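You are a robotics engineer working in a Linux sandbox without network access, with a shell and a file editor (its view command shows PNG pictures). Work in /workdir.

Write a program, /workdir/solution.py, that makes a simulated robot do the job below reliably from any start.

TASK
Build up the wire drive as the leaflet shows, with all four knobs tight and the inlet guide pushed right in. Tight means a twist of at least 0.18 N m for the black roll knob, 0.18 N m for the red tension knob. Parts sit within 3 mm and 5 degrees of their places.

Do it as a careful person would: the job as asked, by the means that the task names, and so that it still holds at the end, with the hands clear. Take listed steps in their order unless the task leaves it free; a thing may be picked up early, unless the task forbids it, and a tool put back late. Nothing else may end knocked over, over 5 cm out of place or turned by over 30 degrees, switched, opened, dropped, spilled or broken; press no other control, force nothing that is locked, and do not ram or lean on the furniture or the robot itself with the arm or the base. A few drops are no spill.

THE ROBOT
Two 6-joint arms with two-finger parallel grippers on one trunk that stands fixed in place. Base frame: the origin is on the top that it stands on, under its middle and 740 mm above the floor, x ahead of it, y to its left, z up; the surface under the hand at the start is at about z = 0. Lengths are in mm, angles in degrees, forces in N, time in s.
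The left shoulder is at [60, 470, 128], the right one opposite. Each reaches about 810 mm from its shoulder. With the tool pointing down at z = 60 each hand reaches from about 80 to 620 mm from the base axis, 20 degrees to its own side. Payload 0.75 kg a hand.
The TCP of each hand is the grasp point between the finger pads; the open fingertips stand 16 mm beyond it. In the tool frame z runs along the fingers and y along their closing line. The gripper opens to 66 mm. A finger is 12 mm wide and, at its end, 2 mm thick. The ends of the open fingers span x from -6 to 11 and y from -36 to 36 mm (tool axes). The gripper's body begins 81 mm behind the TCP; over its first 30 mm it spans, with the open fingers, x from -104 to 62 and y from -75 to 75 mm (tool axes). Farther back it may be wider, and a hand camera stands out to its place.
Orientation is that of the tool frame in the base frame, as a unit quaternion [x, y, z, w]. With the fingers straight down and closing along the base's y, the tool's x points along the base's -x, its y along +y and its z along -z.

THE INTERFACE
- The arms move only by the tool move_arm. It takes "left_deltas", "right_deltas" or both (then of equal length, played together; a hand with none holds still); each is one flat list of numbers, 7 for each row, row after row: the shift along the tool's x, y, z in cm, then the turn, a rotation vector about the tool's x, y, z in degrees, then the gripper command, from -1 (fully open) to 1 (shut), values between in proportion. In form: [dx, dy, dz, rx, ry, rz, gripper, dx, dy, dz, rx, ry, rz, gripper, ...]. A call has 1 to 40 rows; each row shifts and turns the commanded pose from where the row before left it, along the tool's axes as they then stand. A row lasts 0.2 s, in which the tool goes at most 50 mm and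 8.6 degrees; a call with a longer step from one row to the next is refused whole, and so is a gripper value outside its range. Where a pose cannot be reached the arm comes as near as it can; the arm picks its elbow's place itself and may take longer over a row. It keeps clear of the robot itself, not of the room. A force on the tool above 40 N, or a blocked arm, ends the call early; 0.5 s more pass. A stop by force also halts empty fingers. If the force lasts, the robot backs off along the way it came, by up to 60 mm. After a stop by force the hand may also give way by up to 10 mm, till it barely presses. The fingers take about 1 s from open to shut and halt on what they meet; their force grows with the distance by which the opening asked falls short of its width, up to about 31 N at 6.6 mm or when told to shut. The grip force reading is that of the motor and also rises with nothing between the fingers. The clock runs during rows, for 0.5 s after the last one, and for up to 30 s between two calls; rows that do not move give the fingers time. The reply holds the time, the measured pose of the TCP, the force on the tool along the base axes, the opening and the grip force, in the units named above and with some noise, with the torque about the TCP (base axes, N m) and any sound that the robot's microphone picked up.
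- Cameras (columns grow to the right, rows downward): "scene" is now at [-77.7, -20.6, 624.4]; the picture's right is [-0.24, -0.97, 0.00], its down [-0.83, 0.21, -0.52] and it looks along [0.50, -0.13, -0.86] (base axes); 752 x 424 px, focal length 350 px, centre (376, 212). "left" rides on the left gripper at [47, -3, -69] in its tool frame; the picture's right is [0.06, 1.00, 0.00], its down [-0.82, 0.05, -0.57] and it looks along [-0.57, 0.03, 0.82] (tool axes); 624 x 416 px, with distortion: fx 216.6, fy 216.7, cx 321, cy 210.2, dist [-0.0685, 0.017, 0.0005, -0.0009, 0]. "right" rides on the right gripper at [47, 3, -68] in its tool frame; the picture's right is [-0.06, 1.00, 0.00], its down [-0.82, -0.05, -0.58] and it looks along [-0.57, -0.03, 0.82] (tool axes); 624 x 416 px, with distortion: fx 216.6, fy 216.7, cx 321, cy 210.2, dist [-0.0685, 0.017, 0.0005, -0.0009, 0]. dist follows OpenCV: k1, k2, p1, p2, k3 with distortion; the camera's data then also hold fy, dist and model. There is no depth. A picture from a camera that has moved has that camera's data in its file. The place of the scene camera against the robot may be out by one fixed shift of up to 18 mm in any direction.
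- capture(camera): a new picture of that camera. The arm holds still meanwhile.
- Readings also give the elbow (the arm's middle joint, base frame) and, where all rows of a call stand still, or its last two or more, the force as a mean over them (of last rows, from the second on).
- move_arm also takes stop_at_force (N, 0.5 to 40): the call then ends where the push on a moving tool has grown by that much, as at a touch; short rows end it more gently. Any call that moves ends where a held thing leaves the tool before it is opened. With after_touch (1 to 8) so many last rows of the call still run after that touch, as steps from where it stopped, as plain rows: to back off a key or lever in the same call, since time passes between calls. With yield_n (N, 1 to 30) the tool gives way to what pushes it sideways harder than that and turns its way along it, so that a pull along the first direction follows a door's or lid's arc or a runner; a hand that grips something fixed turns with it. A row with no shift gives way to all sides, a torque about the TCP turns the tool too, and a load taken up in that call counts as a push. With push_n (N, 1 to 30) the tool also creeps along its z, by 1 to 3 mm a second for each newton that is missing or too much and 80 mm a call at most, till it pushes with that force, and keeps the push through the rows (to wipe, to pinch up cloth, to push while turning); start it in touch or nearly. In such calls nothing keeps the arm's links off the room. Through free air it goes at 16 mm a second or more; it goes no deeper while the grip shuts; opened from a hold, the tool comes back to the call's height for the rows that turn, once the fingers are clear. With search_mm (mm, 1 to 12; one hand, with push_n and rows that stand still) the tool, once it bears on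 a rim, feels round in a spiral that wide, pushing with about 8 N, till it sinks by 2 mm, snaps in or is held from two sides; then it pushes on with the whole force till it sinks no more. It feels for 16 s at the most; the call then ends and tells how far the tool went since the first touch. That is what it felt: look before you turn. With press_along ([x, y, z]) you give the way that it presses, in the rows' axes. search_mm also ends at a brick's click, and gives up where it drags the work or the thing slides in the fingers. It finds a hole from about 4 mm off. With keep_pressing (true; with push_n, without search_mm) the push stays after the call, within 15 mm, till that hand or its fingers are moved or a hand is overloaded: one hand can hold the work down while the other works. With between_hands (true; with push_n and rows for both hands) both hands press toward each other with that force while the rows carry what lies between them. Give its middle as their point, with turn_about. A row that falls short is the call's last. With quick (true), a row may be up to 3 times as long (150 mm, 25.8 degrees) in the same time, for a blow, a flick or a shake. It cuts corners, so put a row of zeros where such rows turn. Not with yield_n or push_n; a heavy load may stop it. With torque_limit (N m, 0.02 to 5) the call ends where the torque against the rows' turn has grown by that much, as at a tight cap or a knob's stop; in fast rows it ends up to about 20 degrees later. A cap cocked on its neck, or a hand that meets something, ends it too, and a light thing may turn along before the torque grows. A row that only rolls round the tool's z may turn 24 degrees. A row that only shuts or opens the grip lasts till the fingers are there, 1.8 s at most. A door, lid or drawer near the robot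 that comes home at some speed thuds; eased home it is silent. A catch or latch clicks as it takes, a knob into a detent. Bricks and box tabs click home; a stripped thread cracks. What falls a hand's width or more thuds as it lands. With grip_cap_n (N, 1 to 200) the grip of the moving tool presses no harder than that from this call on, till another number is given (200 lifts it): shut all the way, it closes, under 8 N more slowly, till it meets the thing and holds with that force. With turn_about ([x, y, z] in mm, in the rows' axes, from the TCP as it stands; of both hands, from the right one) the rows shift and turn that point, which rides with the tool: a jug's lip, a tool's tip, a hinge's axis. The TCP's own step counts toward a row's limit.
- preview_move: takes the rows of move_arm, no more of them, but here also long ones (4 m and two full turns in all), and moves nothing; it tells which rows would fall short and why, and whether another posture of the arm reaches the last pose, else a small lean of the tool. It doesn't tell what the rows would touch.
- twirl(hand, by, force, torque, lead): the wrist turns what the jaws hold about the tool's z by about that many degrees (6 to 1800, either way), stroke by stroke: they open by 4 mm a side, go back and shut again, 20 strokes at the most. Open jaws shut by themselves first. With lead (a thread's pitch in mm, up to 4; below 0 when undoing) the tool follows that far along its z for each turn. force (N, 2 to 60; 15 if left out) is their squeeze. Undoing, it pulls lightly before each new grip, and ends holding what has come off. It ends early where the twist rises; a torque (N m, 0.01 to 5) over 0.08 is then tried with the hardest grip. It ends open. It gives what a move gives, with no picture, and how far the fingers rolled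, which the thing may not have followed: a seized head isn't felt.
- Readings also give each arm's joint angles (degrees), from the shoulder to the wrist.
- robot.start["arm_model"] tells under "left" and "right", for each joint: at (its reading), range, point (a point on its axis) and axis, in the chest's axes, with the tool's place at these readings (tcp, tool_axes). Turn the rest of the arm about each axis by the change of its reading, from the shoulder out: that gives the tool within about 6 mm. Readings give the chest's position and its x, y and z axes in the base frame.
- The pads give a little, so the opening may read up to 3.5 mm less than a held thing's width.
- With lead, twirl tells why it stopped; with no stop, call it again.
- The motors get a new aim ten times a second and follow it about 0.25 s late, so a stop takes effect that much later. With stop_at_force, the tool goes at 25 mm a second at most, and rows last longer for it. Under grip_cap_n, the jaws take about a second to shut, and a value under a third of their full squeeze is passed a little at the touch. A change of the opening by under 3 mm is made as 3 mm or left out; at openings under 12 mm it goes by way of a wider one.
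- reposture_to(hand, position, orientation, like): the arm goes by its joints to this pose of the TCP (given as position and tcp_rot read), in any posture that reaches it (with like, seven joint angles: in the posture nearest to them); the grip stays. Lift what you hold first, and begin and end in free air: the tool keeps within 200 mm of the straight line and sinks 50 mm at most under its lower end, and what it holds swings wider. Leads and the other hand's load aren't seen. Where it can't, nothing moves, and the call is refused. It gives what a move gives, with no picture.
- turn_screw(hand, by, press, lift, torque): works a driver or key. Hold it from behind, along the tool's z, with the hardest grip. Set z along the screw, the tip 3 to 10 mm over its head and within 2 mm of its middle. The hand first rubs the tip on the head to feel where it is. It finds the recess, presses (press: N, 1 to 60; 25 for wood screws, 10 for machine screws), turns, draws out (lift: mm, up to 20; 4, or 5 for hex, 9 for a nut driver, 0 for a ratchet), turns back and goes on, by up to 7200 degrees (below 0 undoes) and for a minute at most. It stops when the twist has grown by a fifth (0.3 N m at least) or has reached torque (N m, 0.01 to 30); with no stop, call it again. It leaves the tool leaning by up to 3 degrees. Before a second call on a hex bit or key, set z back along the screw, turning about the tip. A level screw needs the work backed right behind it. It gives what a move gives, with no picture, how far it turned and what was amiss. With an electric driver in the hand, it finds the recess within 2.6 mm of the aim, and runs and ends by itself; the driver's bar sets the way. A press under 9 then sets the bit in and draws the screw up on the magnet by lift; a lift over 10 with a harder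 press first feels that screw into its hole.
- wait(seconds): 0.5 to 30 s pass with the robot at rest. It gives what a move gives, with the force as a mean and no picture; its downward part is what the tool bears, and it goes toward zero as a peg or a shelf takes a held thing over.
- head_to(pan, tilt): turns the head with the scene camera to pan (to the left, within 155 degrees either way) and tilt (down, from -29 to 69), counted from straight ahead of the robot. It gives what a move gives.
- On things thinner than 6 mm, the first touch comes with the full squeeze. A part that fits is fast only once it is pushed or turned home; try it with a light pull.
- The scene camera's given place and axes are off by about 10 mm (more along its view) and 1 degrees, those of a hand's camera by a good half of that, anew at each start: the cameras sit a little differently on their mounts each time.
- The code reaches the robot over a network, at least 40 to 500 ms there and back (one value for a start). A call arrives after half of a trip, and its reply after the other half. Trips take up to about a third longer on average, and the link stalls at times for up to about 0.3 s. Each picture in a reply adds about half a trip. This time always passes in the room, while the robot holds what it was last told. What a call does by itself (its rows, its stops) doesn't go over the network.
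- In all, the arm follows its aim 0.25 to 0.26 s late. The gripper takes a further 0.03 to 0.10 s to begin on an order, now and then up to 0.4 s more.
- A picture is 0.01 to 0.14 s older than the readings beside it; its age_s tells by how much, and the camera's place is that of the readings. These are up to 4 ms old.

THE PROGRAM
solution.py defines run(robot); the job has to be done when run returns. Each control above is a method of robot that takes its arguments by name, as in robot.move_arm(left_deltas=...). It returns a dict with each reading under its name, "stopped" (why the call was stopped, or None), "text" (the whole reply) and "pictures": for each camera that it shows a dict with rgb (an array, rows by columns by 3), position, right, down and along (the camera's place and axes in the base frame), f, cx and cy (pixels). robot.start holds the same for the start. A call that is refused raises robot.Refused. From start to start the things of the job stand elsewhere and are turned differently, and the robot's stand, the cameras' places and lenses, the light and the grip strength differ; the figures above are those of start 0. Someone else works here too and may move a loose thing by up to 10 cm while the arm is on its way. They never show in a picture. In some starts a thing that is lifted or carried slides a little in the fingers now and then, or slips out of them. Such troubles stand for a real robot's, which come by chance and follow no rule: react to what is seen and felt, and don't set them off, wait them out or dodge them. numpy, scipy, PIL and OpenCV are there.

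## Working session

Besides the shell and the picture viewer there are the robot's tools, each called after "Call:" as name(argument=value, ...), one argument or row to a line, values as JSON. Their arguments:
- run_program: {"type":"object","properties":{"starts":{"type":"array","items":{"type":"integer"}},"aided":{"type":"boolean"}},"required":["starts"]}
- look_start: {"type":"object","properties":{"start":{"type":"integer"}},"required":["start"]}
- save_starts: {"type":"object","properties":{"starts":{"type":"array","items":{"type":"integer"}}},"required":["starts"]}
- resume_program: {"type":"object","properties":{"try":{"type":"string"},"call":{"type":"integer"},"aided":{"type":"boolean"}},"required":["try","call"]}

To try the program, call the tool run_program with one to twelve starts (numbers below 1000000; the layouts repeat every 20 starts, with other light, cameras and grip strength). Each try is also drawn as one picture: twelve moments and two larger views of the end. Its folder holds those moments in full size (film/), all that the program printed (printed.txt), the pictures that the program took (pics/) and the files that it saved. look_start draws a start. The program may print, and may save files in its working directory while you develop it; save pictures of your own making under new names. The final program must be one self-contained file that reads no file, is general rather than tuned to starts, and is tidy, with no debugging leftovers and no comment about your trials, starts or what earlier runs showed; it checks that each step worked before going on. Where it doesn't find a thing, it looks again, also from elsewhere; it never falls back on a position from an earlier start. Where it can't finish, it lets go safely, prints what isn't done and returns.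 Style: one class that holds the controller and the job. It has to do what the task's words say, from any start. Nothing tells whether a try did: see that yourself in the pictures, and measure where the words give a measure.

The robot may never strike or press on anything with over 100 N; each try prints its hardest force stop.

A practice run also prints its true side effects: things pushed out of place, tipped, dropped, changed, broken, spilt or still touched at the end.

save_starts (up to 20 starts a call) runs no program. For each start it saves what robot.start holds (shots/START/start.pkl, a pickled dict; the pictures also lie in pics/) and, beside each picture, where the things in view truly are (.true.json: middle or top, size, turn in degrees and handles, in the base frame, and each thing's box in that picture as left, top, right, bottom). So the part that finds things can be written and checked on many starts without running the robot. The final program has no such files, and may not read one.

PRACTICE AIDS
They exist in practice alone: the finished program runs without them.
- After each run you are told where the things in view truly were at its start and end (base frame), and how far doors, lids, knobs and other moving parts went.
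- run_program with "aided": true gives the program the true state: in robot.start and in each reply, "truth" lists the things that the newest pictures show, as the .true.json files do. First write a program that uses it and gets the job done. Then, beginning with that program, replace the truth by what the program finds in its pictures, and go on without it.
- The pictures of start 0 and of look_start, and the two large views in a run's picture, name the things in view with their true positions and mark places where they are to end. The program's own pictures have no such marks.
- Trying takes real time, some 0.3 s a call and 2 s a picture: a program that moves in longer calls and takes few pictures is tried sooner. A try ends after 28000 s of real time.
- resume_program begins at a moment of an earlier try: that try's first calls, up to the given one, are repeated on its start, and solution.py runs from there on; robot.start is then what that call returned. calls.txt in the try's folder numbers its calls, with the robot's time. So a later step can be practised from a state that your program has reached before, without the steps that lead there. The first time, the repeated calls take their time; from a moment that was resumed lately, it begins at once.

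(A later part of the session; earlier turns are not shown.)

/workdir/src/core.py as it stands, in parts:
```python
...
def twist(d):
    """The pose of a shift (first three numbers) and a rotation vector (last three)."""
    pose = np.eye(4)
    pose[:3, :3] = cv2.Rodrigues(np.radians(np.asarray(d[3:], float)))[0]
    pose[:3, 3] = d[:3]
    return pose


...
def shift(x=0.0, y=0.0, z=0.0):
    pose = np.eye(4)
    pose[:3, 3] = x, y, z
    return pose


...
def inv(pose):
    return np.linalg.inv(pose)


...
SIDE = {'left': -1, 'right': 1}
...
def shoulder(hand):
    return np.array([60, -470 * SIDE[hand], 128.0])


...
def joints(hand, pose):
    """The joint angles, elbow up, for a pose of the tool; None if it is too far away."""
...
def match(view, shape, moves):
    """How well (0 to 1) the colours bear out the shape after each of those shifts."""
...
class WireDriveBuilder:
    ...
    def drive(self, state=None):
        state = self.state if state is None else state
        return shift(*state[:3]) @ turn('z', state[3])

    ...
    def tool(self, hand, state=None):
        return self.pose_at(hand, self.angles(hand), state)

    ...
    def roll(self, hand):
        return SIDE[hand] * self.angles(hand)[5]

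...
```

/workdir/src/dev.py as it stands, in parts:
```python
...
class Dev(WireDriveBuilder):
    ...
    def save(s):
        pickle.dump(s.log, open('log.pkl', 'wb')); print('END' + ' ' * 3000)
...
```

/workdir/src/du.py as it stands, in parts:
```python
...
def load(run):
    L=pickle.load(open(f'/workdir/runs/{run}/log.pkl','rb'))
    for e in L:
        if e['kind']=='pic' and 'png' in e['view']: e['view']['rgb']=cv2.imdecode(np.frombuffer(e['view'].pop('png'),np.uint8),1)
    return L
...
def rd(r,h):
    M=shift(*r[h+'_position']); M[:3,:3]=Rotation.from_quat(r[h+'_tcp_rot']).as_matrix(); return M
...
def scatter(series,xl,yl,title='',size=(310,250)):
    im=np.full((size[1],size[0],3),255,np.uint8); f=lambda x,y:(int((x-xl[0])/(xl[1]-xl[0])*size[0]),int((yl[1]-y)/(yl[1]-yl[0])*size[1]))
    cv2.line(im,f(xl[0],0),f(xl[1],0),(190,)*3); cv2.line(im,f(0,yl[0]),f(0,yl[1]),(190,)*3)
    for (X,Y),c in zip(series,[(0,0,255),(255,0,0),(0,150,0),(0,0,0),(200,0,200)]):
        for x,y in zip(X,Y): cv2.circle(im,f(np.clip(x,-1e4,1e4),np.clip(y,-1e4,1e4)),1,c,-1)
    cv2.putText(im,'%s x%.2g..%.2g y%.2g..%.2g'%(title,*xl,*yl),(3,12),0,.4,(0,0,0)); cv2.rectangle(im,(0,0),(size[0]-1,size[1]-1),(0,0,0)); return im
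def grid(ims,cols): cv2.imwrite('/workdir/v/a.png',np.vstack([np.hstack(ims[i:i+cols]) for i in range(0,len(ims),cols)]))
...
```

```bash
cd /workdir/src; python - <<'E'
from du import *
for run in ('019_start103','017_start8','020_start105','019_start113'):
    L=load(run); print('==',run)
    st=None; on=0
    for e in L:
        if e['kind']=='pic': st=e['state']
        if 'r' in e and 'n' in e and e['kind']=='move_arm':
            k=e['args']; h='left' if 'left_deltas' in k else 'right'
            d=np.reshape(k[h+'_deltas'],(-1,7))
            if e['r']['stopped'] and 'torque' in e['r']['stopped']: on=1; print(' -- stop')
            if on and d[0,6]<0.9: on=0
            if on:
                class R: start=e['r']
                B=WireDriveBuilder(R); B.state=st; T=inv(B.drive())@B.tool(h)
                print(e['n'],h[0],T[:3,3],'roll %.1f'%B.roll(h),'tw %.2f'%-np.dot(e['r'][h+'_moment'],B.tool(h)[:3,2]),'w',e['r'][h+'_width'],'g',e['r'][h+'_grasp_force'],'F',e['r'][h+'_wrist_force'],'M',e['r'][h+'_moment'])
E
```

```text
== 019_start103
 -- stop
308 r [-19.57  40.53  99.41] roll 65.4 tw -0.21 w 28.1 g 27.0 F [-0.9, 1.4, 0.1] M [-0.11, -0.02, -0.21]
309 r [-19.57  40.54  99.41] roll 66.1 tw 0.21 w 28.1 g 27.2 F [0.5, 3.4, 3.0] M [-0.24, 0.03, 0.21]
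310 r [-19.57  40.53  99.41] roll 69.9 tw 0.27 w 28.1 g 27.1 F [1.8, 2.4, 1.6] M [-0.1, 0.02, 0.27]
311 r [-19.67  40.54  99.41] roll 73.4 tw 0.34 w 28.1 g 26.9 F [1.3, 2.2, 1.4] M [-0.05, 0.03, 0.34]
312 r [-19.77  40.45  99.42] roll 76.9 tw 0.35 w 28.1 g 26.9 F [1.7, 1.3, 1.4] M [0.05, -0.05, 0.35]
313 r [-20.49  40.26  99.41] roll 81.3 tw 0.40 w 28.1 g 26.7 F [0.4, 1.1, -0.5] M [0.05, -0.06, 0.4]
 -- stop
387 r [-20.52 -40.13 101.34] roll 66.9 tw -0.23 w 28.1 g 27.2 F [0.9, 2.7, -0.4] M [-0.17, -0.01, -0.23]
388 r [-20.52 -40.13 101.34] roll 67.5 tw 0.28 w 28.1 g 27.5 F [0.1, -0.3, 0.5] M [0.07, 0.04, 0.28]
389 r [-20.51 -40.13 101.35] roll 71.1 tw 0.29 w 28.1 g 27.1 F [-0.3, -0.2, 1.5] M [0.13, -0.01, 0.29]
390 r [-20.92 -40.03 101.44] roll 75.0 tw 0.31 w 28.1 g 26.9 F [0.6, -1.6, -1.0] M [0.18, -0.05, 0.31]
391 r [-21.33 -39.94 101.22] roll 79.0 tw 0.34 w 28.1 g 27.5 F [0.8, -0.8, -0.4] M [0.0, 0.06, 0.34]
392 r [-22.44 -39.52 101.42] roll 83.3 tw 0.30 w 28.5 g 26.7 F [-0.5, -1.3, 0.5] M [0.18, -0.06, 0.3]
393 r [-23.02 -39.01 101.24] roll 87.2 tw 0.31 w 28.5 g 26.8 F [-1.6, -3.1, 0.4] M [0.15, -0.12, 0.31]
394 r [-23.7  -38.2  101.16] roll 91.9 tw 0.15 w 28.1 g 27.2 F [-1.0, -0.5, -1.2] M [0.03, -0.1, 0.15]
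395 r [-24.28 -37.09 101.28] roll 96.3 tw 0.12 w 27.7 g 26.8 F [-0.3, 2.4, -0.2] M [-0.04, 0.15, 0.12]
396 r [-24.96 -36.38 101.4 ] roll 99.3 tw 0.22 w 27.7 g 26.9 F [0.2, 3.9, 0.3] M [-0.18, 0.1, 0.22]
397 r [-25.36 -35.6  101.38] roll 103.4 tw 0.29 w 27.7 g 26.7 F [1.4, 5.5, 0.0] M [-0.16, 0.25, 0.29]
398 r [-25.83 -34.79 101.4 ] roll 107.8 tw 0.19 w 27.0 g 27.2 F [-0.2, 3.0, 0.8] M [0.09, -0.04, 0.19]
399 r [-25.98 -33.3  101.44] roll 112.7 tw 0.05 w 25.8 g 27.0 F [2.0, 7.9, -0.2] M [-0.04, 0.06, 0.05]
400 r [-26.04 -32.6  101.26] roll 116.3 tw 0.13 w 25.1 g 27.0 F [1.9, 8.1, -1.1] M [0.14, 0.04, 0.13]
401 r [-25.93 -31.52 101.65] roll 119.6 tw 0.22 w 24.7 g 27.4 F [3.2, 10.7, -0.4] M [0.05, 0.09, 0.22]
 -- stop
554 r [43.52 63.63 98.76] roll 82.6 tw -0.10 w 25.8 g 26.9 F [-5.4, -7.5, 0.0] M [0.26, -0.13, -0.1]
555 r [43.52 63.63 98.66] roll 84.7 tw 0.13 w 25.8 g 27.2 F [4.8, 8.3, 5.8] M [-0.21, 0.21, 0.13]
556 r [43.53 63.64 98.68] roll 88.2 tw 0.16 w 25.8 g 27.3 F [5.5, 8.6, 4.1] M [-0.3, 0.06, 0.16]
557 r [43.13 64.23 98.66] roll 93.4 tw 0.05 w 25.5 g 27.3 F [2.1, 4.9, 0.0] M [-0.15, 0.15, 0.05]
558 r [42.84 64.83 98.86] roll 96.7 tw 0.11 w 25.5 g 27.1 F [-3.1, -7.1, 0.6] M [0.11, -0.05, 0.11]
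559 r [42.25 65.35 98.88] roll 100.2 tw 0.17 w 25.1 g 27.0 F [-4.3, -9.4, -0.1] M [0.17, -0.07, 0.17]
560 r [42.14 65.44 98.88] roll 104.1 tw 0.23 w 25.1 g 27.1 F [-4.1, -6.6, 0.7] M [0.19, -0.16, 0.23]
561 r [42.15 65.64 98.99] roll 107.8 tw 0.24 w 25.1 g 26.8 F [-2.9, -6.5, 0.4] M [0.17, -0.14, 0.24]
562 r [42.15 65.74 99.09] roll 111.8 tw 0.23 w 25.1 g 27.4 F [-0.3, 0.7, 0.8] M [-0.09, 0.07, 0.23]
563 r [42.27 66.64 99.  ] roll 116.9 tw 0.10 w 25.1 g 27.1 F [-1.1, -1.3, -0.4] M [-0.15, 0.09, 0.1]
564 r [42.08 67.73 98.81] roll 120.9 tw 0.07 w 24.7 g 27.4 F [5.5, 12.9, 2.7] M [-0.16, -0.01, 0.07]
565 r [41.79 68.43 98.91] roll 124.3 tw 0.19 w 23.9 g 27.3 F [0.7, 2.5, -0.1] M [0.07, 0.07, 0.19]
566 r [41.81 69.43 99.03] roll 127.9 tw 0.26 w 23.9 g 27.1 F [7.3, 14.7, 1.4] M [-0.11, 0.15, 0.26]
567 r [42.13 70.32 99.03] roll 132.6 tw 0.14 w 23.6 g 26.9 F [10.1, 20.5, 3.6] M [-0.08, 0.25, 0.15]
568 r [42.24 70.72 99.15] roll 134.7 tw 0.41 w 23.6 g 27.0 F [5.6, 10.4, 0.3] M [0.04, -0.02, 0.41]
 -- stop
652 r [ 43.87 -63.14  97.69] roll 61.7 tw -0.06 w 25.5 g 26.8 F [-1.6, -2.3, 0.3] M [0.06, -0.13, -0.06]
653 r [ 43.76 -63.05  97.68] roll 62.8 tw 0.33 w 25.5 g 27.0 F [0.6, 0.2, 2.0] M [0.04, 0.13, 0.33]
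654 r [ 43.34 -62.96  97.75] roll 66.7 tw 0.35 w 25.5 g 27.5 F [0.3, -1.5, 0.6] M [0.07, 0.13, 0.35]
655 r [ 42.75 -62.74  97.68] roll 70.8 tw 0.30 w 25.5 g 27.6 F [-2.2, -2.0, 0.9] M [0.16, -0.01, 0.3]
656 r [ 42.14 -62.44  97.67] roll 74.9 tw 0.32 w 25.8 g 27.7 F [-0.1, 0.7, 5.0] M [-0.13, 0.12, 0.32]
657 r [ 41.14 -61.53  97.68] roll 80.2 tw 0.12 w 25.5 g 27.2 F [-0.9, -0.3, 4.6] M [0.04, -0.06, 0.12]
658 r [ 40.65 -61.03  97.48] roll 84.1 tw 0.09 w 25.1 g 27.1 F [-1.7, 1.5, 0.2] M [0.01, -0.05, 0.09]
659 r [ 40.06 -60.14  97.49] roll 87.8 tw 0.23 w 25.1 g 26.8 F [-0.1, 1.0, 0.4] M [-0.1, 0.1, 0.23]
660 r [ 39.66 -59.63  97.6 ] roll 91.6 tw 0.23 w 25.1 g 27.4 F [-1.5, 1.4, 0.5] M [-0.1, 0.11, 0.23]
661 r [ 39.18 -58.54  97.41] roll 96.5 tw 0.07 w 24.3 g 26.6 F [-1.9, 1.8, -0.7] M [0.05, -0.01, 0.07]
662 r [ 38.79 -57.93  97.54] roll 100.2 tw 0.09 w 24.3 g 27.0 F [-2.7, -0.5, 0.0] M [0.24, -0.08, 0.09]
663 r [ 38.82 -56.74  97.35] roll 105.0 tw 0.02 w 23.2 g 26.7 F [0.2, 2.4, -0.3] M [0.08, -0.02, 0.02]
664 r [ 38.73 -55.95  97.36] roll 108.0 tw 0.14 w 22.8 g 27.2 F [0.2, 4.5, 0.1] M [0.05, -0.07, 0.14]
665 r [ 38.66 -55.04  97.49] roll 111.7 tw 0.15 w 22.0 g 26.8 F [0.3, 6.0, -1.0] M [0.0, 0.04, 0.15]
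666 r [ 38.87 -54.25  97.59] roll 114.9 tw 0.31 w 22.0 g 26.9 F [2.3, 7.3, -2.5] M [0.08, -0.02, 0.31]
== 017_start8
 -- stop
364 l [-20.67  41.13  99.03] roll 47.8 tw -0.14 w 28.2 g 27.8 F [-0.7, 3.3, -0.1] M [-0.09, -0.13, -0.14]
365 l [-20.66  41.13  99.05] roll 49.1 tw 0.22 w 28.2 g 28.0 F [-1.5, 3.2, 0.3] M [-0.11, 0.0, 0.22]
366 l [-20.56  41.13  99.05] roll 53.1 tw 0.23 w 28.2 g 28.2 F [-2.8, 5.0, 0.6] M [-0.24, -0.05, 0.23]
367 l [-20.47  41.03  99.14] roll 56.9 tw 0.26 w 28.2 g 28.5 F [0.7, -1.4, 3.9] M [0.29, 0.13, 0.26]
368 l [-20.38  41.14  99.12] roll 60.5 tw 0.34 w 28.2 g 27.9 F [-2.5, 3.5, 0.0] M [-0.21, -0.11, 0.34]
369 l [-19.59  41.74  99.35] roll 64.5 tw 0.29 w 28.5 g 27.5 F [0.4, -0.8, -0.1] M [0.27, 0.11, 0.29]
370 l [-19.2   41.94  99.25] roll 68.2 tw 0.32 w 28.5 g 28.0 F [1.3, -2.0, 5.3] M [0.22, 0.21, 0.32]
371 l [-17.93  42.83  99.04] roll 74.2 tw 0.07 w 28.2 g 28.2 F [1.9, -1.3, 5.1] M [0.19, 0.13, 0.07]
372 l [-17.14  43.02  98.93] roll 77.9 tw 0.09 w 27.8 g 28.2 F [2.1, -2.0, 0.5] M [0.22, 0.04, 0.09]
373 l [-16.53  43.42  99.06] roll 80.8 tw 0.17 w 27.5 g 28.2 F [-0.5, 1.4, -0.5] M [0.0, 0.08, 0.17]
374 l [-15.56  43.82  99.35] roll 84.8 tw 0.27 w 27.5 g 27.7 F [1.0, 0.0, -0.9] M [0.24, 0.04, 0.27]
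375 l [-14.47  44.01  99.17] roll 89.1 tw 0.22 w 27.2 g 28.4 F [-0.1, 3.5, 0.1] M [-0.18, -0.13, 0.22]
376 l [-13.09  43.8   99.23] roll 94.2 tw -0.02 w 25.6 g 28.0 F [5.1, -3.4, 0.8] M [0.07, 0.04, -0.02]
377 l [-11.9   43.68  99.03] roll 98.1 tw 0.05 w 25.0 g 27.8 F [5.8, -2.5, 1.0] M [0.11, -0.05, 0.05]
378 l [-10.83  43.37  99.09] roll 102.1 tw 0.03 w 24.3 g 28.0 F [7.5, -7.9, 1.8] M [0.17, 0.08, 0.03]
 -- stop
464 r [-20.79 -40.34  98.96] roll 66.2 tw -0.29 w 28.2 g 28.4 F [0.9, 2.8, 1.0] M [-0.17, 0.12, -0.29]
465 r [-20.81 -40.28  98.88] roll 66.5 tw 0.25 w 28.2 g 27.8 F [2.0, 3.4, 3.7] M [-0.28, 0.02, 0.25]
466 r [-20.9  -40.06  98.9 ] roll 69.7 tw 0.32 w 28.2 g 28.4 F [1.2, 1.2, 1.8] M [-0.04, -0.05, 0.32]
467 r [-21.31 -39.97  98.89] roll 73.9 tw 0.35 w 28.2 g 28.4 F [2.9, 3.2, 2.2] M [-0.13, 0.07, 0.35]
468 r [-21.91 -39.77  98.89] roll 77.8 tw 0.35 w 28.5 g 28.4 F [1.7, 2.2, -0.6] M [-0.05, -0.04, 0.35]
469 r [-22.71 -39.34  98.84] roll 81.9 tw 0.33 w 28.5 g 27.5 F [2.5, 3.4, 1.0] M [-0.2, 0.19, 0.33]
470 r [-23.7  -38.65  98.95] roll 87.2 tw 0.11 w 28.2 g 27.8 F [0.2, 2.2, 0.0] M [-0.15, 0.07, 0.11]
471 r [-24.27 -37.45  98.98] roll 91.2 tw 0.10 w 27.8 g 28.1 F [-2.1, -0.7, 0.5] M [0.07, 0.06, 0.1]
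472 r [-24.77 -36.97  98.97] roll 94.5 tw 0.18 w 27.5 g 28.1 F [-1.3, -0.7, 0.3] M [-0.1, 0.03, 0.18]
473 r [-25.45 -36.27  99.09] roll 98.1 tw 0.29 w 27.5 g 28.1 F [-1.6, -2.0, 0.5] M [0.02, -0.1, 0.29]
474 r [-25.92 -35.07  98.92] roll 103.0 tw 0.16 w 27.2 g 28.0 F [1.8, 5.1, 0.1] M [-0.04, 0.16, 0.16]
475 r [-26.07 -33.87  99.08] roll 107.7 tw 0.01 w 25.9 g 28.2 F [2.0, 5.5, 0.3] M [-0.11, 0.05, 0.01]
476 r [-26.23 -32.59  99.1 ] roll 111.8 tw 0.04 w 25.3 g 28.4 F [1.0, 4.1, 0.0] M [0.29, -0.1, 0.04]
477 r [-26.41 -31.9   99.11] roll 114.8 tw 0.22 w 25.0 g 27.9 F [3.1, 8.6, 0.1] M [-0.08, 0.19, 0.22]
478 r [-26.38 -30.9   99.25] roll 118.5 tw 0.24 w 24.3 g 28.7 F [3.0, 8.1, -2.3] M [0.08, 0.1, 0.24]
 -- stop
822 l [43.16 63.38 97.71] roll -41.1 tw -0.24 w 25.3 g 27.3 F [-1.0, 1.9, -0.2] M [-0.08, -0.08, -0.24]
823 l [43.15 63.38 97.7 ] roll -40.2 tw 0.17 w 25.3 g 28.1 F [-1.6, 2.9, 0.2] M [-0.16, -0.09, 0.17]
824 l [42.87 63.39 97.73] roll -36.9 tw 0.29 w 25.3 g 28.6 F [-4.9, 5.7, -0.9] M [-0.1, -0.11, 0.29]
825 l [42.97 63.39 97.73] roll -33.5 tw 0.36 w 25.3 g 28.4 F [-3.2, 1.6, 0.5] M [-0.06, 0.05, 0.36]
 -- stop
906 r [ 42.1  -62.75  97.87] roll 70.8 tw -0.27 w 25.3 g 28.1 F [1.0, 1.8, 1.1] M [-0.07, 0.14, -0.27]
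907 r [ 42.29 -62.77  97.84] roll 71.6 tw 0.24 w 25.3 g 28.1 F [0.1, -0.1, 2.7] M [-0.22, 0.16, 0.24]
908 r [ 42.4  -62.85  97.86] roll 75.0 tw 0.31 w 25.3 g 27.9 F [-2.5, -2.9, 0.3] M [-0.05, 0.03, 0.31]
909 r [ 42.2  -62.65  97.76] roll 79.1 tw 0.30 w 25.3 g 28.4 F [3.0, 3.8, 3.4] M [-0.2, 0.17, 0.3]
910 r [ 41.8  -62.36  97.77] roll 83.3 tw 0.27 w 25.6 g 28.1 F [2.6, 4.4, 3.9] M [-0.22, 0.18, 0.27]
911 r [ 41.01 -61.27  97.79] roll 88.8 tw 0.07 w 25.3 g 28.2 F [-1.0, 0.1, 1.0] M [-0.09, 0.13, 0.07]
912 r [ 40.52 -60.48  97.79] roll 92.6 tw 0.08 w 25.0 g 28.1 F [-0.8, -0.4, 0.4] M [-0.05, 0.04, 0.08]
913 r [ 40.33 -59.99  97.61] roll 95.5 tw 0.21 w 25.0 g 27.7 F [2.4, 3.4, -0.3] M [0.0, 0.13, 0.21]
914 r [ 39.85 -59.18  97.84] roll 99.6 tw 0.18 w 24.6 g 28.2 F [1.4, 2.0, -0.2] M [-0.05, 0.18, 0.18]
915 r [ 39.58 -57.71  97.64] roll 104.7 tw 0.10 w 24.3 g 27.8 F [-0.1, 2.2, -0.2] M [0.03, 0.06, 0.1]
916 r [ 39.38 -57.1   97.84] roll 107.5 tw 0.25 w 24.3 g 28.0 F [-0.1, 1.6, 0.1] M [0.22, -0.21, 0.25]
917 r [ 39.42 -56.12  97.88] roll 112.7 tw 0.02 w 23.0 g 28.1 F [2.5, 5.8, 0.0] M [0.01, 0.01, 0.02]
918 r [ 39.66 -55.22  97.83] roll 116.3 tw 0.11 w 22.4 g 27.8 F [5.6, 9.7, -0.3] M [0.02, 0.13, 0.11]
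919 r [ 39.99 -54.14  97.65] roll 119.8 tw 0.17 w 21.8 g 28.1 F [4.0, 8.4, 0.1] M [-0.02, 0.18, 0.17]
920 r [ 40.21 -53.35  97.75] roll 123.0 tw 0.33 w 21.8 g 28.2 F [6.3, 11.0, 0.4] M [0.06, 0.19, 0.34]
== 020_start105
 -- stop
349 r [-21.34  39.76 103.55] roll 63.9 tw -0.12 w 28.0 g 27.9 F [6.5, 11.1, 7.2] M [-0.27, 0.16, -0.12]
350 r [-21.33  39.66 103.54] roll 65.5 tw 0.18 w 28.0 g 28.2 F [-0.8, -1.7, 0.6] M [0.1, -0.03, 0.18]
351 r [-21.32  39.66 103.56] roll 69.5 tw 0.24 w 28.0 g 28.2 F [-0.4, -1.4, 0.5] M [0.11, 0.01, 0.24]
352 r [-21.34  39.76 103.53] roll 73.1 tw 0.25 w 28.0 g 27.3 F [-0.5, -1.4, 0.2] M [0.13, -0.08, 0.25]
353 r [-21.53  39.76 103.55] roll 76.9 tw 0.31 w 28.0 g 27.8 F [-1.0, -2.1, -0.5] M [0.15, -0.06, 0.31]
354 r [-21.65  40.27 103.45] roll 80.6 tw 0.32 w 28.0 g 27.8 F [-5.3, -12.1, -0.2] M [0.24, -0.11, 0.32]
355 r [-21.94  40.36 103.45] roll 84.6 tw 0.36 w 28.3 g 28.2 F [-4.3, -9.7, -1.3] M [0.12, -0.01, 0.36]
356 r [-22.54  40.76 103.66] roll 88.7 tw 0.28 w 28.3 g 27.9 F [-3.5, -6.3, -0.6] M [0.0, 0.1, 0.28]
357 r [-23.56  41.65 103.62] roll 93.6 tw 0.19 w 28.3 g 27.7 F [-6.3, -8.7, -0.7] M [0.15, -0.09, 0.19]
358 r [-24.26  42.44 103.5 ] roll 98.2 tw 0.11 w 27.7 g 28.0 F [2.4, 6.6, 1.0] M [-0.12, 0.05, 0.11]
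359 r [-24.58  43.25 103.5 ] roll 101.7 tw 0.19 w 27.4 g 28.1 F [1.6, 4.7, -0.2] M [-0.12, 0.07, 0.19]
360 r [-25.28  44.05 103.61] roll 105.1 tw 0.24 w 27.4 g 28.1 F [3.7, 10.0, 0.8] M [-0.09, 0.16, 0.24]
361 r [-25.69  44.54 103.79] roll 108.9 tw 0.28 w 27.4 g 28.0 F [-3.6, -4.3, -1.4] M [0.18, 0.06, 0.28]
362 r [-34.1   54.21 104.25] roll 112.8 tw 0.00 w 0.0 g 22.1 F [-2.2, -3.4, -1.3] M [0.05, -0.08, 0.0]
363 r [-32.9   53.44 108.37] roll 116.8 tw -0.03 w 0.0 g 21.3 F [-5.0, -11.9, -3.1] M [0.15, -0.02, -0.03]
 -- stop
387 r [-19.91  40.49 102.92] roll -155.6 tw -0.39 w 28.3 g 28.1 F [-1.2, 1.2, -0.2] M [0.04, 0.0, -0.39]
 -- stop
394 r [-18.23  41.29 102.16] roll -153.1 tw -0.26 w 28.3 g 28.2 F [-1.8, -3.6, -0.1] M [0.11, -0.1, -0.26]
395 r [-18.33  41.18 102.17] roll -152.8 tw 0.25 w 28.0 g 27.8 F [0.9, 0.6, 0.6] M [0.12, -0.02, 0.25]
396 r [-19.03  41.09 102.5 ] roll -149.0 tw 0.28 w 28.0 g 28.6 F [2.9, 4.8, 2.6] M [-0.17, 0.03, 0.28]
397 r [-18.54  41.29 102.48] roll -145.4 tw 0.27 w 28.0 g 27.1 F [5.0, 9.4, 6.6] M [-0.23, 0.02, 0.27]
398 r [-17.83  41.4  102.4 ] roll -141.4 tw 0.33 w 28.3 g 27.7 F [4.9, 9.8, 3.6] M [-0.17, 0.06, 0.33]
399 r [-16.34  40.91 102.4 ] roll -135.8 tw 0.05 w 27.7 g 27.7 F [7.0, 12.3, 7.1] M [-0.17, 0.09, 0.05]
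400 r [-15.45  40.92 102.58] roll -132.6 tw 0.14 w 27.2 g 28.0 F [-1.6, -4.9, 0.3] M [0.18, -0.19, 0.14]
401 r [-14.65  40.82 102.58] roll -129.0 tw 0.23 w 26.9 g 27.9 F [3.5, 5.6, 0.7] M [-0.12, -0.06, 0.23]
402 r [-13.25  40.04 102.7 ] roll -124.1 tw 0.11 w 26.3 g 27.7 F [-1.2, -6.0, -0.2] M [0.15, -0.1, 0.11]
403 r [ -7.19  39.69 102.48] roll -120.5 tw 0.16 w 19.0 g 28.4 F [2.9, 0.8, -1.8] M [0.33, -0.1, 0.16]
404 r [ -2.67  36.22 103.2 ] roll -115.7 tw -0.03 w 0.0 g 20.8 F [-0.5, -0.8, -0.4] M [-0.05, -0.01, -0.03]
405 r [ -2.28  36.44 106.52] roll -111.7 tw 0.04 w 0.0 g 20.3 F [2.0, 2.7, 1.4] M [-0.09, 0.09, 0.04]
406 r [ -2.38  36.33 106.39] roll -107.9 tw 0.02 w 0.0 g 20.8 F [-3.7, -4.9, -0.9] M [0.1, -0.09, 0.02]
407 r [ -2.67  36.02 103.32] roll -103.8 tw 0.06 w 0.0 g 20.9 F [3.0, 5.5, 1.7] M [-0.14, 0.07, 0.06]
408 r [ -2.76  35.31 104.31] roll -99.8 tw -0.01 w 0.0 g 21.2 F [-6.2, -8.6, -3.1] M [0.14, -0.06, -0.01]
 -- stop
420 r [-22.88  38.98  95.42] roll -149.4 tw -0.23 w 28.3 g 27.8 F [-2.0, -3.4, -2.2] M [0.08, -0.12, -0.23]
421 r [-22.97  38.88  95.43] roll -149.3 tw 0.27 w 28.3 g 27.6 F [-3.3, -7.5, -6.6] M [0.15, -0.13, 0.27]
422 r [-23.37  38.88  95.53] roll -146.3 tw 0.47 w 28.3 g 28.2 F [-3.8, -8.1, -3.9] M [0.1, -0.02, 0.47]
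 -- stop
506 r [-19.74 -40.32  99.96] roll 64.8 tw -0.17 w 28.0 g 28.3 F [0.5, -0.2, -1.1] M [0.05, 0.05, -0.17]
507 r [-19.74 -40.42  99.96] roll 66.2 tw 0.16 w 28.0 g 27.3 F [0.5, -0.8, 0.1] M [0.26, -0.02, 0.16]
508 r [-19.74 -40.43  99.85] roll 70.0 tw 0.21 w 28.0 g 27.8 F [0.4, 0.0, 1.2] M [-0.07, 0.03, 0.21]
509 r [-19.73 -40.52  99.87] roll 73.6 tw 0.27 w 28.0 g 27.7 F [0.4, 0.3, 0.0] M [0.17, -0.03, 0.27]
510 r [-19.83 -40.52  99.87] roll 77.1 tw 0.31 w 28.0 g 27.3 F [1.4, 0.9, 0.8] M [0.05, 0.0, 0.31]
511 r [-20.12 -40.53  99.87] roll 81.0 tw 0.41 w 28.0 g 27.5 F [-0.5, -2.6, -0.9] M [0.1, 0.03, 0.41]
== 019_start113
 -- stop
331 r [-21.11  39.83 100.35] roll 56.3 tw -0.18 w 27.9 g 32.8 F [-0.1, -1.2, -0.1] M [0.01, 0.04, -0.18]
332 r [-21.1   39.83 100.35] roll 57.7 tw 0.20 w 27.9 g 32.7 F [-1.2, -2.8, 0.6] M [0.17, -0.11, 0.2]
333 r [-21.11  39.83 100.35] roll 61.2 tw 0.23 w 27.9 g 33.0 F [-0.4, -2.4, 0.0] M [0.21, -0.05, 0.23]
334 r [-21.11  39.93 100.44] roll 65.0 tw 0.28 w 27.9 g 33.4 F [-1.3, -3.4, 0.3] M [0.33, -0.18, 0.28]
335 r [-21.11  40.03 100.44] roll 68.5 tw 0.33 w 27.9 g 32.4 F [-2.1, -3.6, -0.8] M [0.34, -0.14, 0.33]
336 r [-21.11  40.03 100.35] roll 72.1 tw 0.41 w 28.1 g 33.3 F [-0.7, -3.0, -0.3] M [0.25, -0.14, 0.41]
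 -- stop
398 r [-20.32 -39.9   99.93] roll 58.3 tw -0.19 w 28.1 g 32.8 F [0.4, 1.4, 0.1] M [0.01, -0.05, -0.19]
399 r [-20.33 -39.9   99.93] roll 58.9 tw 0.30 w 28.1 g 32.6 F [0.2, -0.5, 0.7] M [0.32, -0.11, 0.3]
400 r [-20.32 -39.9   99.93] roll 62.4 tw 0.33 w 28.1 g 32.7 F [-0.6, -3.4, 0.2] M [0.36, -0.1, 0.33]
401 r [-20.32 -39.9   99.93] roll 66.0 tw 0.39 w 28.1 g 32.9 F [0.6, 0.9, -0.2] M [0.25, -0.04, 0.39]
 -- stop
567 r [44.91 62.97 98.45] roll 66.1 tw -0.13 w 25.1 g 33.4 F [-4.7, -9.3, -5.3] M [0.19, -0.26, -0.13]
568 r [44.8  62.87 98.36] roll 68.1 tw 0.18 w 25.1 g 33.2 F [-1.5, -4.4, -3.3] M [0.41, 0.04, 0.18]
569 r [44.7  62.77 98.26] roll 71.6 tw 0.22 w 25.1 g 33.7 F [4.8, 7.9, 6.6] M [-0.15, 0.13, 0.22]
570 r [44.8  62.87 98.44] roll 75.2 tw 0.27 w 25.1 g 32.2 F [-4.3, -8.4, -5.8] M [0.35, -0.2, 0.27]
571 r [44.59 62.67 98.24] roll 78.8 tw 0.35 w 25.1 g 33.5 F [4.7, 8.0, 6.5] M [-0.24, 0.2, 0.35]
572 r [44.39 62.87 98.34] roll 82.8 tw 0.38 w 25.3 g 33.4 F [-2.6, -5.5, -4.2] M [0.12, 0.08, 0.38]
 -- stop
678 r [ 43.44 -63.06  98.35] roll 56.8 tw -0.26 w 25.1 g 33.4 F [-0.3, -0.1, 0.7] M [-0.01, -0.02, -0.26]
679 r [ 43.44 -63.06  98.35] roll 57.1 tw 0.28 w 25.1 g 33.0 F [1.2, 1.1, 3.6] M [-0.14, 0.26, 0.28]
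680 r [ 43.42 -62.96  98.34] roll 60.8 tw 0.34 w 25.1 g 33.4 F [2.0, 0.6, 0.3] M [-0.04, 0.18, 0.34]
681 r [ 43.42 -62.96  98.34] roll 64.1 tw 0.41 w 25.1 g 32.3 F [-0.3, -0.8, 0.3] M [0.01, -0.1, 0.41]
```

```bash
cd /workdir/src; python - <<'E'
from du import *
import os
for run in sorted(os.listdir('/workdir/runs')):
    if not run.startswith(('017','019','020')): continue
    L=pickle.load(open(f'/workdir/runs/{run}/log.pkl','rb'))
    st=None; out={}
    for e in L:
        if e['kind']=='pic': st=e['state']
        if 'r' in e and 'n' in e and e['kind']=='move_arm':
            k=e['args']; h='left' if 'left_deltas' in k else 'right'
            d=np.reshape(k[h+'_deltas'],(-1,7))
            if abs(d[:,5].sum())>250 and abs(d[:,:3].sum(0)).max()<.2 and not e['r']['stopped'] and 'push_n' not in k:
                T=rd(e['r'],h); out.setdefault((h[0],'stroke' if d[:,5].sum()>0 else 'back'),[]).append(-np.dot(e['r'][h+'_moment'],T[:3,2]))
    print(run,{k:'%.2f±%.2f [%.2f %.2f]'%(np.mean(v),np.std(v),min(v),max(v)) for k,v in sorted(out.items())})
E
```

```text
017_start11 {('l', 'back'): '0.00±0.01 [-0.01 0.02]', ('l', 'stroke'): '0.04±0.02 [0.01 0.06]', ('r', 'back'): '-0.01±0.02 [-0.04 0.03]', ('r', 'stroke'): '0.04±0.02 [-0.01 0.08]'}
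017_start12 {('l', 'back'): '-0.00±0.02 [-0.02 0.02]', ('l', 'stroke'): '0.04±0.01 [0.02 0.06]', ('r', 'back'): '-0.02±0.04 [-0.13 0.02]', ('r', 'stroke'): '0.04±0.02 [-0.00 0.08]'}
017_start15 {}
017_start16 {('l', 'back'): '-0.02±0.04 [-0.10 0.04]', ('l', 'stroke'): '0.04±0.02 [0.02 0.08]', ('r', 'back'): '-0.02±0.01 [-0.04 -0.00]', ('r', 'stroke'): '0.03±0.01 [0.02 0.06]'}
017_start19 {('r', 'back'): '-0.01±0.02 [-0.05 0.02]', ('r', 'stroke'): '0.04±0.03 [-0.01 0.17]'}
017_start22 {('r', 'back'): '-0.00±0.02 [-0.05 0.03]', ('r', 'stroke'): '0.04±0.03 [-0.02 0.09]'}
017_start26 {('r', 'back'): '-0.01±0.02 [-0.05 0.05]', ('r', 'stroke'): '0.04±0.02 [0.00 0.09]'}
017_start4 {('r', 'back'): '-0.00±0.02 [-0.05 0.05]', ('r', 'stroke'): '0.05±0.02 [0.01 0.09]'}
017_start5 {('r', 'back'): '-0.06±0.00 [-0.06 -0.06]'}
017_start7 {('r', 'back'): '-0.02±0.07 [-0.32 0.03]', ('r', 'stroke'): '0.05±0.04 [-0.01 0.16]'}
017_start8 {('l', 'back'): '-0.01±0.02 [-0.05 0.04]', ('l', 'stroke'): '0.04±0.02 [0.01 0.08]', ('r', 'back'): '-0.01±0.02 [-0.04 0.02]', ('r', 'stroke'): '0.05±0.02 [0.02 0.09]'}
017_start9 {('l', 'back'): '0.01±0.02 [-0.05 0.03]', ('l', 'stroke'): '0.03±0.02 [-0.00 0.08]', ('r', 'back'): '-0.00±0.02 [-0.03 0.03]', ('r', 'stroke'): '0.03±0.02 [-0.01 0.07]'}
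019_start100 {('r', 'back'): '-0.01±0.02 [-0.05 0.03]', ('r', 'stroke'): '0.03±0.02 [-0.01 0.07]'}
019_start101 {('l', 'back'): '-0.01±0.01 [-0.02 0.02]', ('l', 'stroke'): '0.05±0.02 [0.01 0.08]', ('r', 'back'): '-0.00±0.02 [-0.06 0.03]', ('r', 'stroke'): '0.04±0.03 [-0.00 0.09]'}
019_start103 {('r', 'back'): '-0.01±0.02 [-0.07 0.04]', ('r', 'stroke'): '0.04±0.02 [-0.01 0.07]'}
019_start105 {('l', 'back'): '-0.02±0.01 [-0.05 -0.01]', ('l', 'stroke'): '0.01±0.01 [-0.02 0.02]', ('r', 'back'): '-0.00±0.03 [-0.04 0.04]', ('r', 'stroke'): '0.04±0.02 [-0.01 0.07]'}
019_start108 {}
019_start110 {('l', 'back'): '-0.01±0.03 [-0.04 0.04]', ('l', 'stroke'): '0.03±0.02 [0.00 0.07]', ('r', 'back'): '0.00±0.02 [-0.02 0.04]', ('r', 'stroke'): '0.03±0.02 [-0.01 0.06]'}
019_start113 {('r', 'back'): '-0.01±0.02 [-0.04 0.03]', ('r', 'stroke'): '0.05±0.02 [-0.00 0.10]'}
019_start114 {('l', 'back'): '-0.01±0.01 [-0.04 0.00]', ('l', 'stroke'): '0.04±0.01 [0.03 0.06]', ('r', 'back'): '-0.01±0.02 [-0.06 0.03]', ('r', 'stroke'): '0.05±0.02 [-0.00 0.08]'}
019_start115 {('l', 'back'): '-0.01±0.02 [-0.05 0.02]', ('l', 'stroke'): '0.04±0.02 [0.02 0.08]', ('r', 'back'): '-0.01±0.02 [-0.03 0.03]', ('r', 'stroke'): '0.03±0.03 [-0.01 0.07]'}
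019_start117 {}
019_start118 {}
019_start119 {('r', 'back'): '-0.01±0.02 [-0.06 0.03]', ('r', 'stroke'): '0.04±0.02 [0.01 0.08]'}
020_start105 {('r', 'back'): '-0.01±0.01 [-0.04 0.01]', ('r', 'stroke'): '0.03±0.02 [0.00 0.06]'}
```

```bash
cd /workdir/src; cat > t14.py <<'E'
from du import *
import os
D=[]
runs=[r for r in sorted(os.listdir('/workdir/runs')) if r.startswith(('019','017'))]
for ri,run in enumerate(runs):
    L=pickle.load(open(f'/workdir/runs/{run}/log.pkl','rb'))
    C={h:None for h in SIDE}; last={}; prev=None
    for e in L:
        if 'r' not in e or 'n' not in e: continue
        k=e['args']; r=e['r']
        if e['kind']=='reposture_to':
            h=k['hand']; M=shift(*k['position']); M[:3,:3]=Rotation.from_quat(k['orientation']).as_matrix(); C[h]=M
        elif e['kind']=='move_arm':
            h='left' if 'left_deltas' in k else 'right'
            d=np.reshape(k[h+'_deltas'],(-1,7))
            if r['stopped'] or 'push_n' in k or 'yield_n' in k: C[h]=None
            elif C[h] is not None:
                qs=[joints(h,C[h])]
                for row in d: C[h]=C[h]@twist(row[:6]*[10,10,10,1,1,1]); qs.append(joints(h,C[h]))
                q=joints(h,rd(r,h)); q0=joints(h,rd(prev,h))
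                if q is not None and q0 is not None and all(x is not None for x in qs) and not d[-1,:6].any() and d[-1,6]<.9:
                    qs=np.array(qs); dq=np.diff(qs,axis=0); mv=dq[abs(dq).max(1)>1e-3]
                    if len(mv):
                        reach=np.hypot(*(rd(r,h)[:2,3]-shoulder(h)[:2]))
                        D.append(np.r_[ri,SIDE[h],reach,q,qs[-1]-q,q-q0,len(mv),np.sign(mv[-1])])
        prev=r
D=np.array(D); np.save('/tmp/D.npy',D); print(D.shape)
ims=[]
for j in (1,2):
  for sel,name in ((D[:,21]<=3,'short'),(D[:,21]>3,'long')):
    mono=sel&(np.sign(D[:,15+j])==D[:,22+j])&(abs(D[:,15+j])>.1)
    up=mono&(D[:,15+j]>0); dn=mono&(D[:,15+j]<0); still=sel&(abs(D[:,15+j])<.03)
    R=np.linspace(100,650,60); f=(0.15+0.0013*R) if j==1 else .38+0*R; s=f+.2 if j==1 else .45
    ims.append(scatter([(D[up,2],D[up,9+j]),(D[dn,2],D[dn,9+j]),(D[still,2],D[still,9+j]),(np.r_[R,R],np.r_[-s+f,-s-f])],(100,650),(-3,1),'q%d %s'%(j,name),(600,400)))
grid(ims,2)
E
python t14.py
```

```text
(1625, 28)
```

View /workdir/v/a.png

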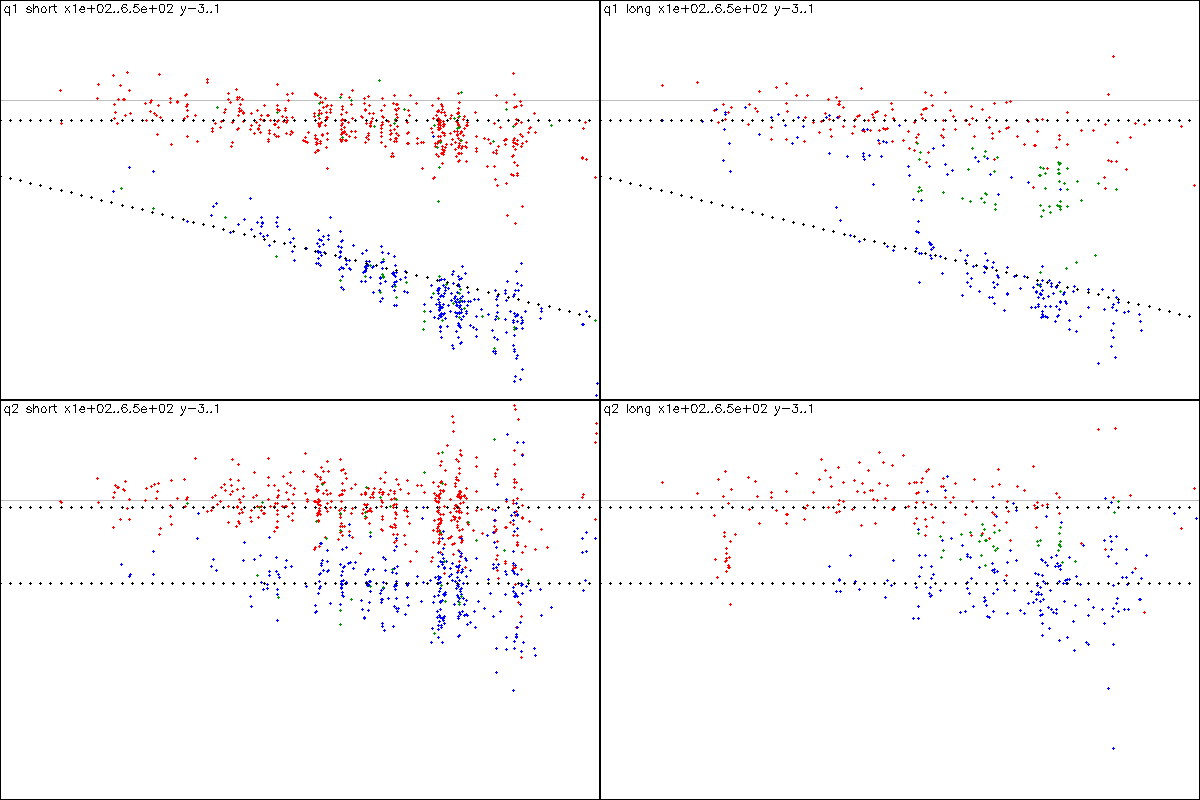

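```bash
cd /workdir/src; python - <<'E'
from du import *
import os
for run in sorted(os.listdir('/workdir/runs')):
    if run<'015': continue
    L=pickle.load(open(f'/workdir/runs/{run}/log.pkl','rb'))
    st=None; t0={}; ng=0; held=None; prev=None
    for e in L:
        if e['kind']=='pic': st=e['state']; held=e.get('held'); no=e['no']
        if 'r' in e and 'n' in e and e['kind']=='move_arm':
            k=e['args']; h='left' if 'left_deltas' in k else 'right'; d=np.reshape(k[h+'_deltas'],(-1,7)); r=e['r']
            if d[0,6]>.9 and prev[h+'_width']>r[h+'_width']+4 and not d[:,:6].any(): t0[h]=(r['time_s'],rd(r,h)[:3,3]); ng+=rd(r,h)[2,3]<45
            if r['stopped'] and 'left the tool' in r['stopped']:
                print(run,'c',e['n'],'pic',no,h,held and held[h] and held[h]['kind'],'take no',ng,'t %.0f'%r['time_s'],'since grasp %.1f'%(r['time_s']-t0[h][0]),'from',t0[h][1],'at',rd(r,h)[:3,3],'drive',st[:2],r['stopped'][:22],'of',len(d),r.get('sound'),[x for x in r if 'sound' in x or 'heard' in x])
        if 'r' in e: prev=e['r']
E
grep -l "held .* share" /workdir/runs/01[79]*/printed.txt | while read f; do python - "$f" <<'E'
import sys,re
out=[]
for l in open(sys.argv[1]):
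    m=re.match(r'\s+#(\d+) held (.*) share (\S+) \[(.*)\]',l)
    if m:
        v=[float(x) for x in m[4].split()]
        if max(map(abs,v[:3]))>2.5 or max(map(abs,v[3:]))>5: out.append('#%s %s %s'%(m[1],m[2],[round(x) for x in v]))
print(sys.argv[1].split('/')[3],out)
E
done
```

```text
015_start0 c 401 pic 62 right black knob take no 6 t 629 since grasp 28.4 from [267.3 -57.2 104.7] at [250.6 -62.8 104. ] drive [ 287.7  -100.16] stopped in row 4 (righ of 4 None []
015_start0 c 725 pic 106 right red knob take no 11 t 1241 since grasp 3.0 from [ 337.2 -157.2  110.1] at [ 350.  -171.   110.5] drive [ 287.04 -100.08] stopped in row 6 (righ of 16 None []
015_start3 c 533 pic 89 right red knob take no 10 t 952 since grasp 14.4 from [ 203.  -237.6   28.2] at [349.9  -2.  107.1] drive [297.83 -52.34] stopped in row 13 (rig of 19 None []
017_start12 c 115 pic 30 right centre guide take no 2 t 206 since grasp 8.5 from [213.2   6.6  30. ] at [337.    3.8  99.2] drive [340.89  -3.38] stopped in row 5 (righ of 5 None []
019_start105 c 310 pic 65 right black knob take no 6 t 714 since grasp 64.0 from [ 347.3 -274.5   24.7] at [338.9  31.4 104.6] drive [335.02   0.82] stopped in row 5 (righ of 17 None []
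019_start105 c 484 pic 91 right black knob take no 7 t 1092 since grasp 40.0 from [ 379.8 -142.4   25.2] at [338.4 -56.3  98.7] drive [334.88   0.6 ] stopped in row 6 (righ of 17 None []
019_start108 c 139 pic 35 left None take no 2 t 294 since grasp 2.2 from [169.3 171.7  31.4] at [169.5 171.   50.2] drive [339.49   6.32] stopped in row 6 (left of 8 None []
019_start108 c 197 pic 45 left gear take no 4 t 407 since grasp 9.2 from [251.4 361.5  29.6] at [276.8 184.4 137.1] drive [339.43   6.36] stopped in row 25 (lef of 40 None []
020_start105 c 362 pic 71 right None take no 1 t 816 since grasp 30.9 from [318.6  38.7 105.6] at [305.9  53.5 106.2] drive [334.77   0.57] stopped in row 4 (righ of 5 None []
020_start105 c 404 pic 75 right None take no 1 t 899 since grasp 21.8 from [320.4  40.2 103.8] at [337.2  35.3 104.9] drive [334.76   0.53] stopped in row 5 (righ of 5 None []
017_start11 ['#126 inlet guide [-4, 0, 0, 0, 5, 0]']
017_start12 ['#37 gear [0, 0, 4, 0, 0, 0]', '#42 gear [1, 0, 4, 0, -17, 0]', '#145 inlet guide [-3, 0, 0, 0, -4, 0]', '#146 inlet guide [-7, 0, -5, 0, 8, 0]']
017_start15 ['#34 centre guide [0, 0, 5, 0, 2, 0]']
017_start16 ['#41 gear [-2, 0, 1, 0, 10, 0]', '#130 inlet guide [-5, 0, -5, 0, 0, 0]']
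017_start19 ['#42 feed roll [2, 0, -3, 0, 1, 0]', '#117 inlet guide [3, 0, -1, 0, -2, 0]', '#124 inlet guide [-5, 0, -3, 0, 13, 0]']
017_start22 ['#128 inlet guide [3, 0, -4, 0, 6, 0]']
017_start26 ['#34 gear [0, 0, 0, 0, 7, 0]', '#37 gear [-1, 0, 2, 0, 6, 0]', '#40 gear [-2, 0, 4, 0, 0, 0]', '#52 feed roll [0, 0, 5, 0, 0, 0]', '#54 feed roll [-2, 0, 0, 0, 9, 0]', '#59 feed roll [1, 0, 4, 0, 0, 0]', '#115 red knob [4, 0, -1, 0, -7, 0]', '#134 inlet guide [-4, 0, 0, 0, 6, 0]', '#135 inlet guide [-4, 0, 0, 0, 6, 0]', '#136 inlet guide [-4, 0, -4, 0, 0, 0]']
017_start4 []
017_start5 []
017_start7 ['#153 inlet guide [-5, 0, 0, 0, 7, 0]']
017_start8 ['#35 gear [-1, 0, 1, 0, 8, 0]', '#65 black knob [-2, 0, -5, 0, 0, 0]', '#87 pressure arm [2, 0, 0, 0, -11, 0]', '#109 pressure arm [3, 0, -5, 0, 6, 0]', '#130 red knob [-3, 0, -4, 0, 0, 0]', '#142 red knob [-1, 0, -4, 0, 0, 0]', '#153 inlet guide [-7, 0, -2, 0, 6, 0]']
017_start9 ['#26 centre guide [1, 0, 3, 0, -1, 0]', '#41 gear [-1, 0, 4, 0, 0, 0]', '#90 pressure arm [1, 0, -1, 0, -6, 0]', '#128 red knob [-1, 0, -3, 0, 0, 0]', '#139 inlet guide [-3, 0, 1, 0, -1, 0]', '#142 inlet guide [-3, 0, 4, 0, -7, 1]', '#143 inlet guide [-3, 0, 4, 0, -8, 1]', '#144 inlet guide [-3, 0, 4, 0, -8, 0]', '#149 inlet guide [-4, 0, -6, 0, 2, 0]']
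019_start100 ['#90 red knob [-1, 0, -3, 0, 0, 0]', '#112 inlet guide [1, 0, -3, 0, 14, -1]', '#114 inlet guide [3, 0, -4, 0, -5, 0]']
019_start101 ['#95 red knob [-4, 0, -4, 0, 0, 0]', '#118 inlet guide [-5, 0, 0, 0, 6, 0]', '#119 inlet guide [-5, 0, 0, 0, 6, 1]', '#120 inlet guide [-7, 0, 0, 0, 8, 0]']
019_start103 ['#44 feed roll [2, 0, -4, 0, 1, 0]', '#56 black knob [-1, 0, -3, 0, 0, 0]', '#91 red knob [-4, 0, -4, 0, 0, 0]', '#102 red knob [-2, 0, -4, 0, 0, 0]', '#113 inlet guide [-9, 0, -2, 0, 13, 1]', '#116 inlet guide [-6, 0, -4, 0, -2, 1]', '#124 inlet guide [9, 0, 1, 0, -11, 0]', '#127 inlet guide [0, 0, -3, 0, 14, 0]', '#128 inlet guide [6, 0, 2, 0, -9, 0]', '#135 inlet guide [7, 0, -1, 0, -9, -1]', '#138 inlet guide [7, 0, -1, 0, -12, 0]', '#146 inlet guide [8, 0, 0, 0, -11, 0]', '#149 inlet guide [8, 0, 3, 0, -14, -1]', '#151 inlet guide [5, -1, -5, 1, 8, -1]', '#157 inlet guide [8, 0, -2, 0, -5, 0]', '#163 inlet guide [0, 0, 5, -1, 13, -2]', '#164 inlet guide [0, 0, 5, 0, 12, 0]', '#165 inlet guide [-8, 0, 1, 0, 16, 0]', '#171 inlet guide [6, 0, -1, 0, 1, -1]', '#174 inlet guide [5, 0, -3, 0, 3, 1]', '#182 inlet guide [7, 0, -3, 0, -5, 0]', '#185 inlet guide [6, 0, -1, 0, -17, 0]', '#193 inlet guide [7, 0, 0, 0, -5, 0]', '#197 inlet guide [4, 0, -1, 0, -4, 1]', '#199 inlet guide [-2, 0, 4, 0, 8, 0]']
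019_start105 ['#65 black knob [-4, 0, -6, 0, 0, 0]', '#91 black knob [-4, 0, -5, 0, 0, 0]', '#116 pressure arm [1, 0, 0, 0, -7, 0]', '#143 red knob [-4, 0, -4, 0, 0, 0]', '#155 red knob [-1, 0, -5, 0, 0, 0]']
019_start108 []
019_start110 ['#120 red knob [-3, 0, -4, 0, 0, 0]', '#131 inlet guide [3, 0, 0, 0, -1, 0]']
019_start113 ['#31 gear [-1, 0, 0, 0, 8, 0]', '#88 pressure arm [-2, 0, 1, 0, 11, 0]', '#124 inlet guide [-4, 0, -4, 0, 0, 0]', '#127 inlet guide [-3, 0, -1, 0, 8, 0]', '#130 inlet guide [-4, 0, 5, 0, 13, 0]', '#131 inlet guide [1, 0, 1, 0, -15, 0]', '#136 inlet guide [-3, 0, 5, 0, -10, -1]', '#137 inlet guide [-4, 0, 4, 0, -10, 0]']
019_start114 ['#46 feed roll [0, 0, 3, 0, -1, 0]', '#94 pressure arm [1, 0, 1, 0, -8, 1]', '#133 inlet guide [-5, 0, 3, 0, 0, 0]', '#134 inlet guide [-4, 0, 1, 0, -1, 0]', '#135 inlet guide [-6, 0, -2, 0, 5, 0]']
019_start115 ['#26 centre guide [2, 0, -4, 0, -9, 0]', '#34 centre guide [-1, 0, 3, 0, 0, 0]']
019_start119 ['#116 inlet guide [6, 0, -1, 0, -2, 0]']
```

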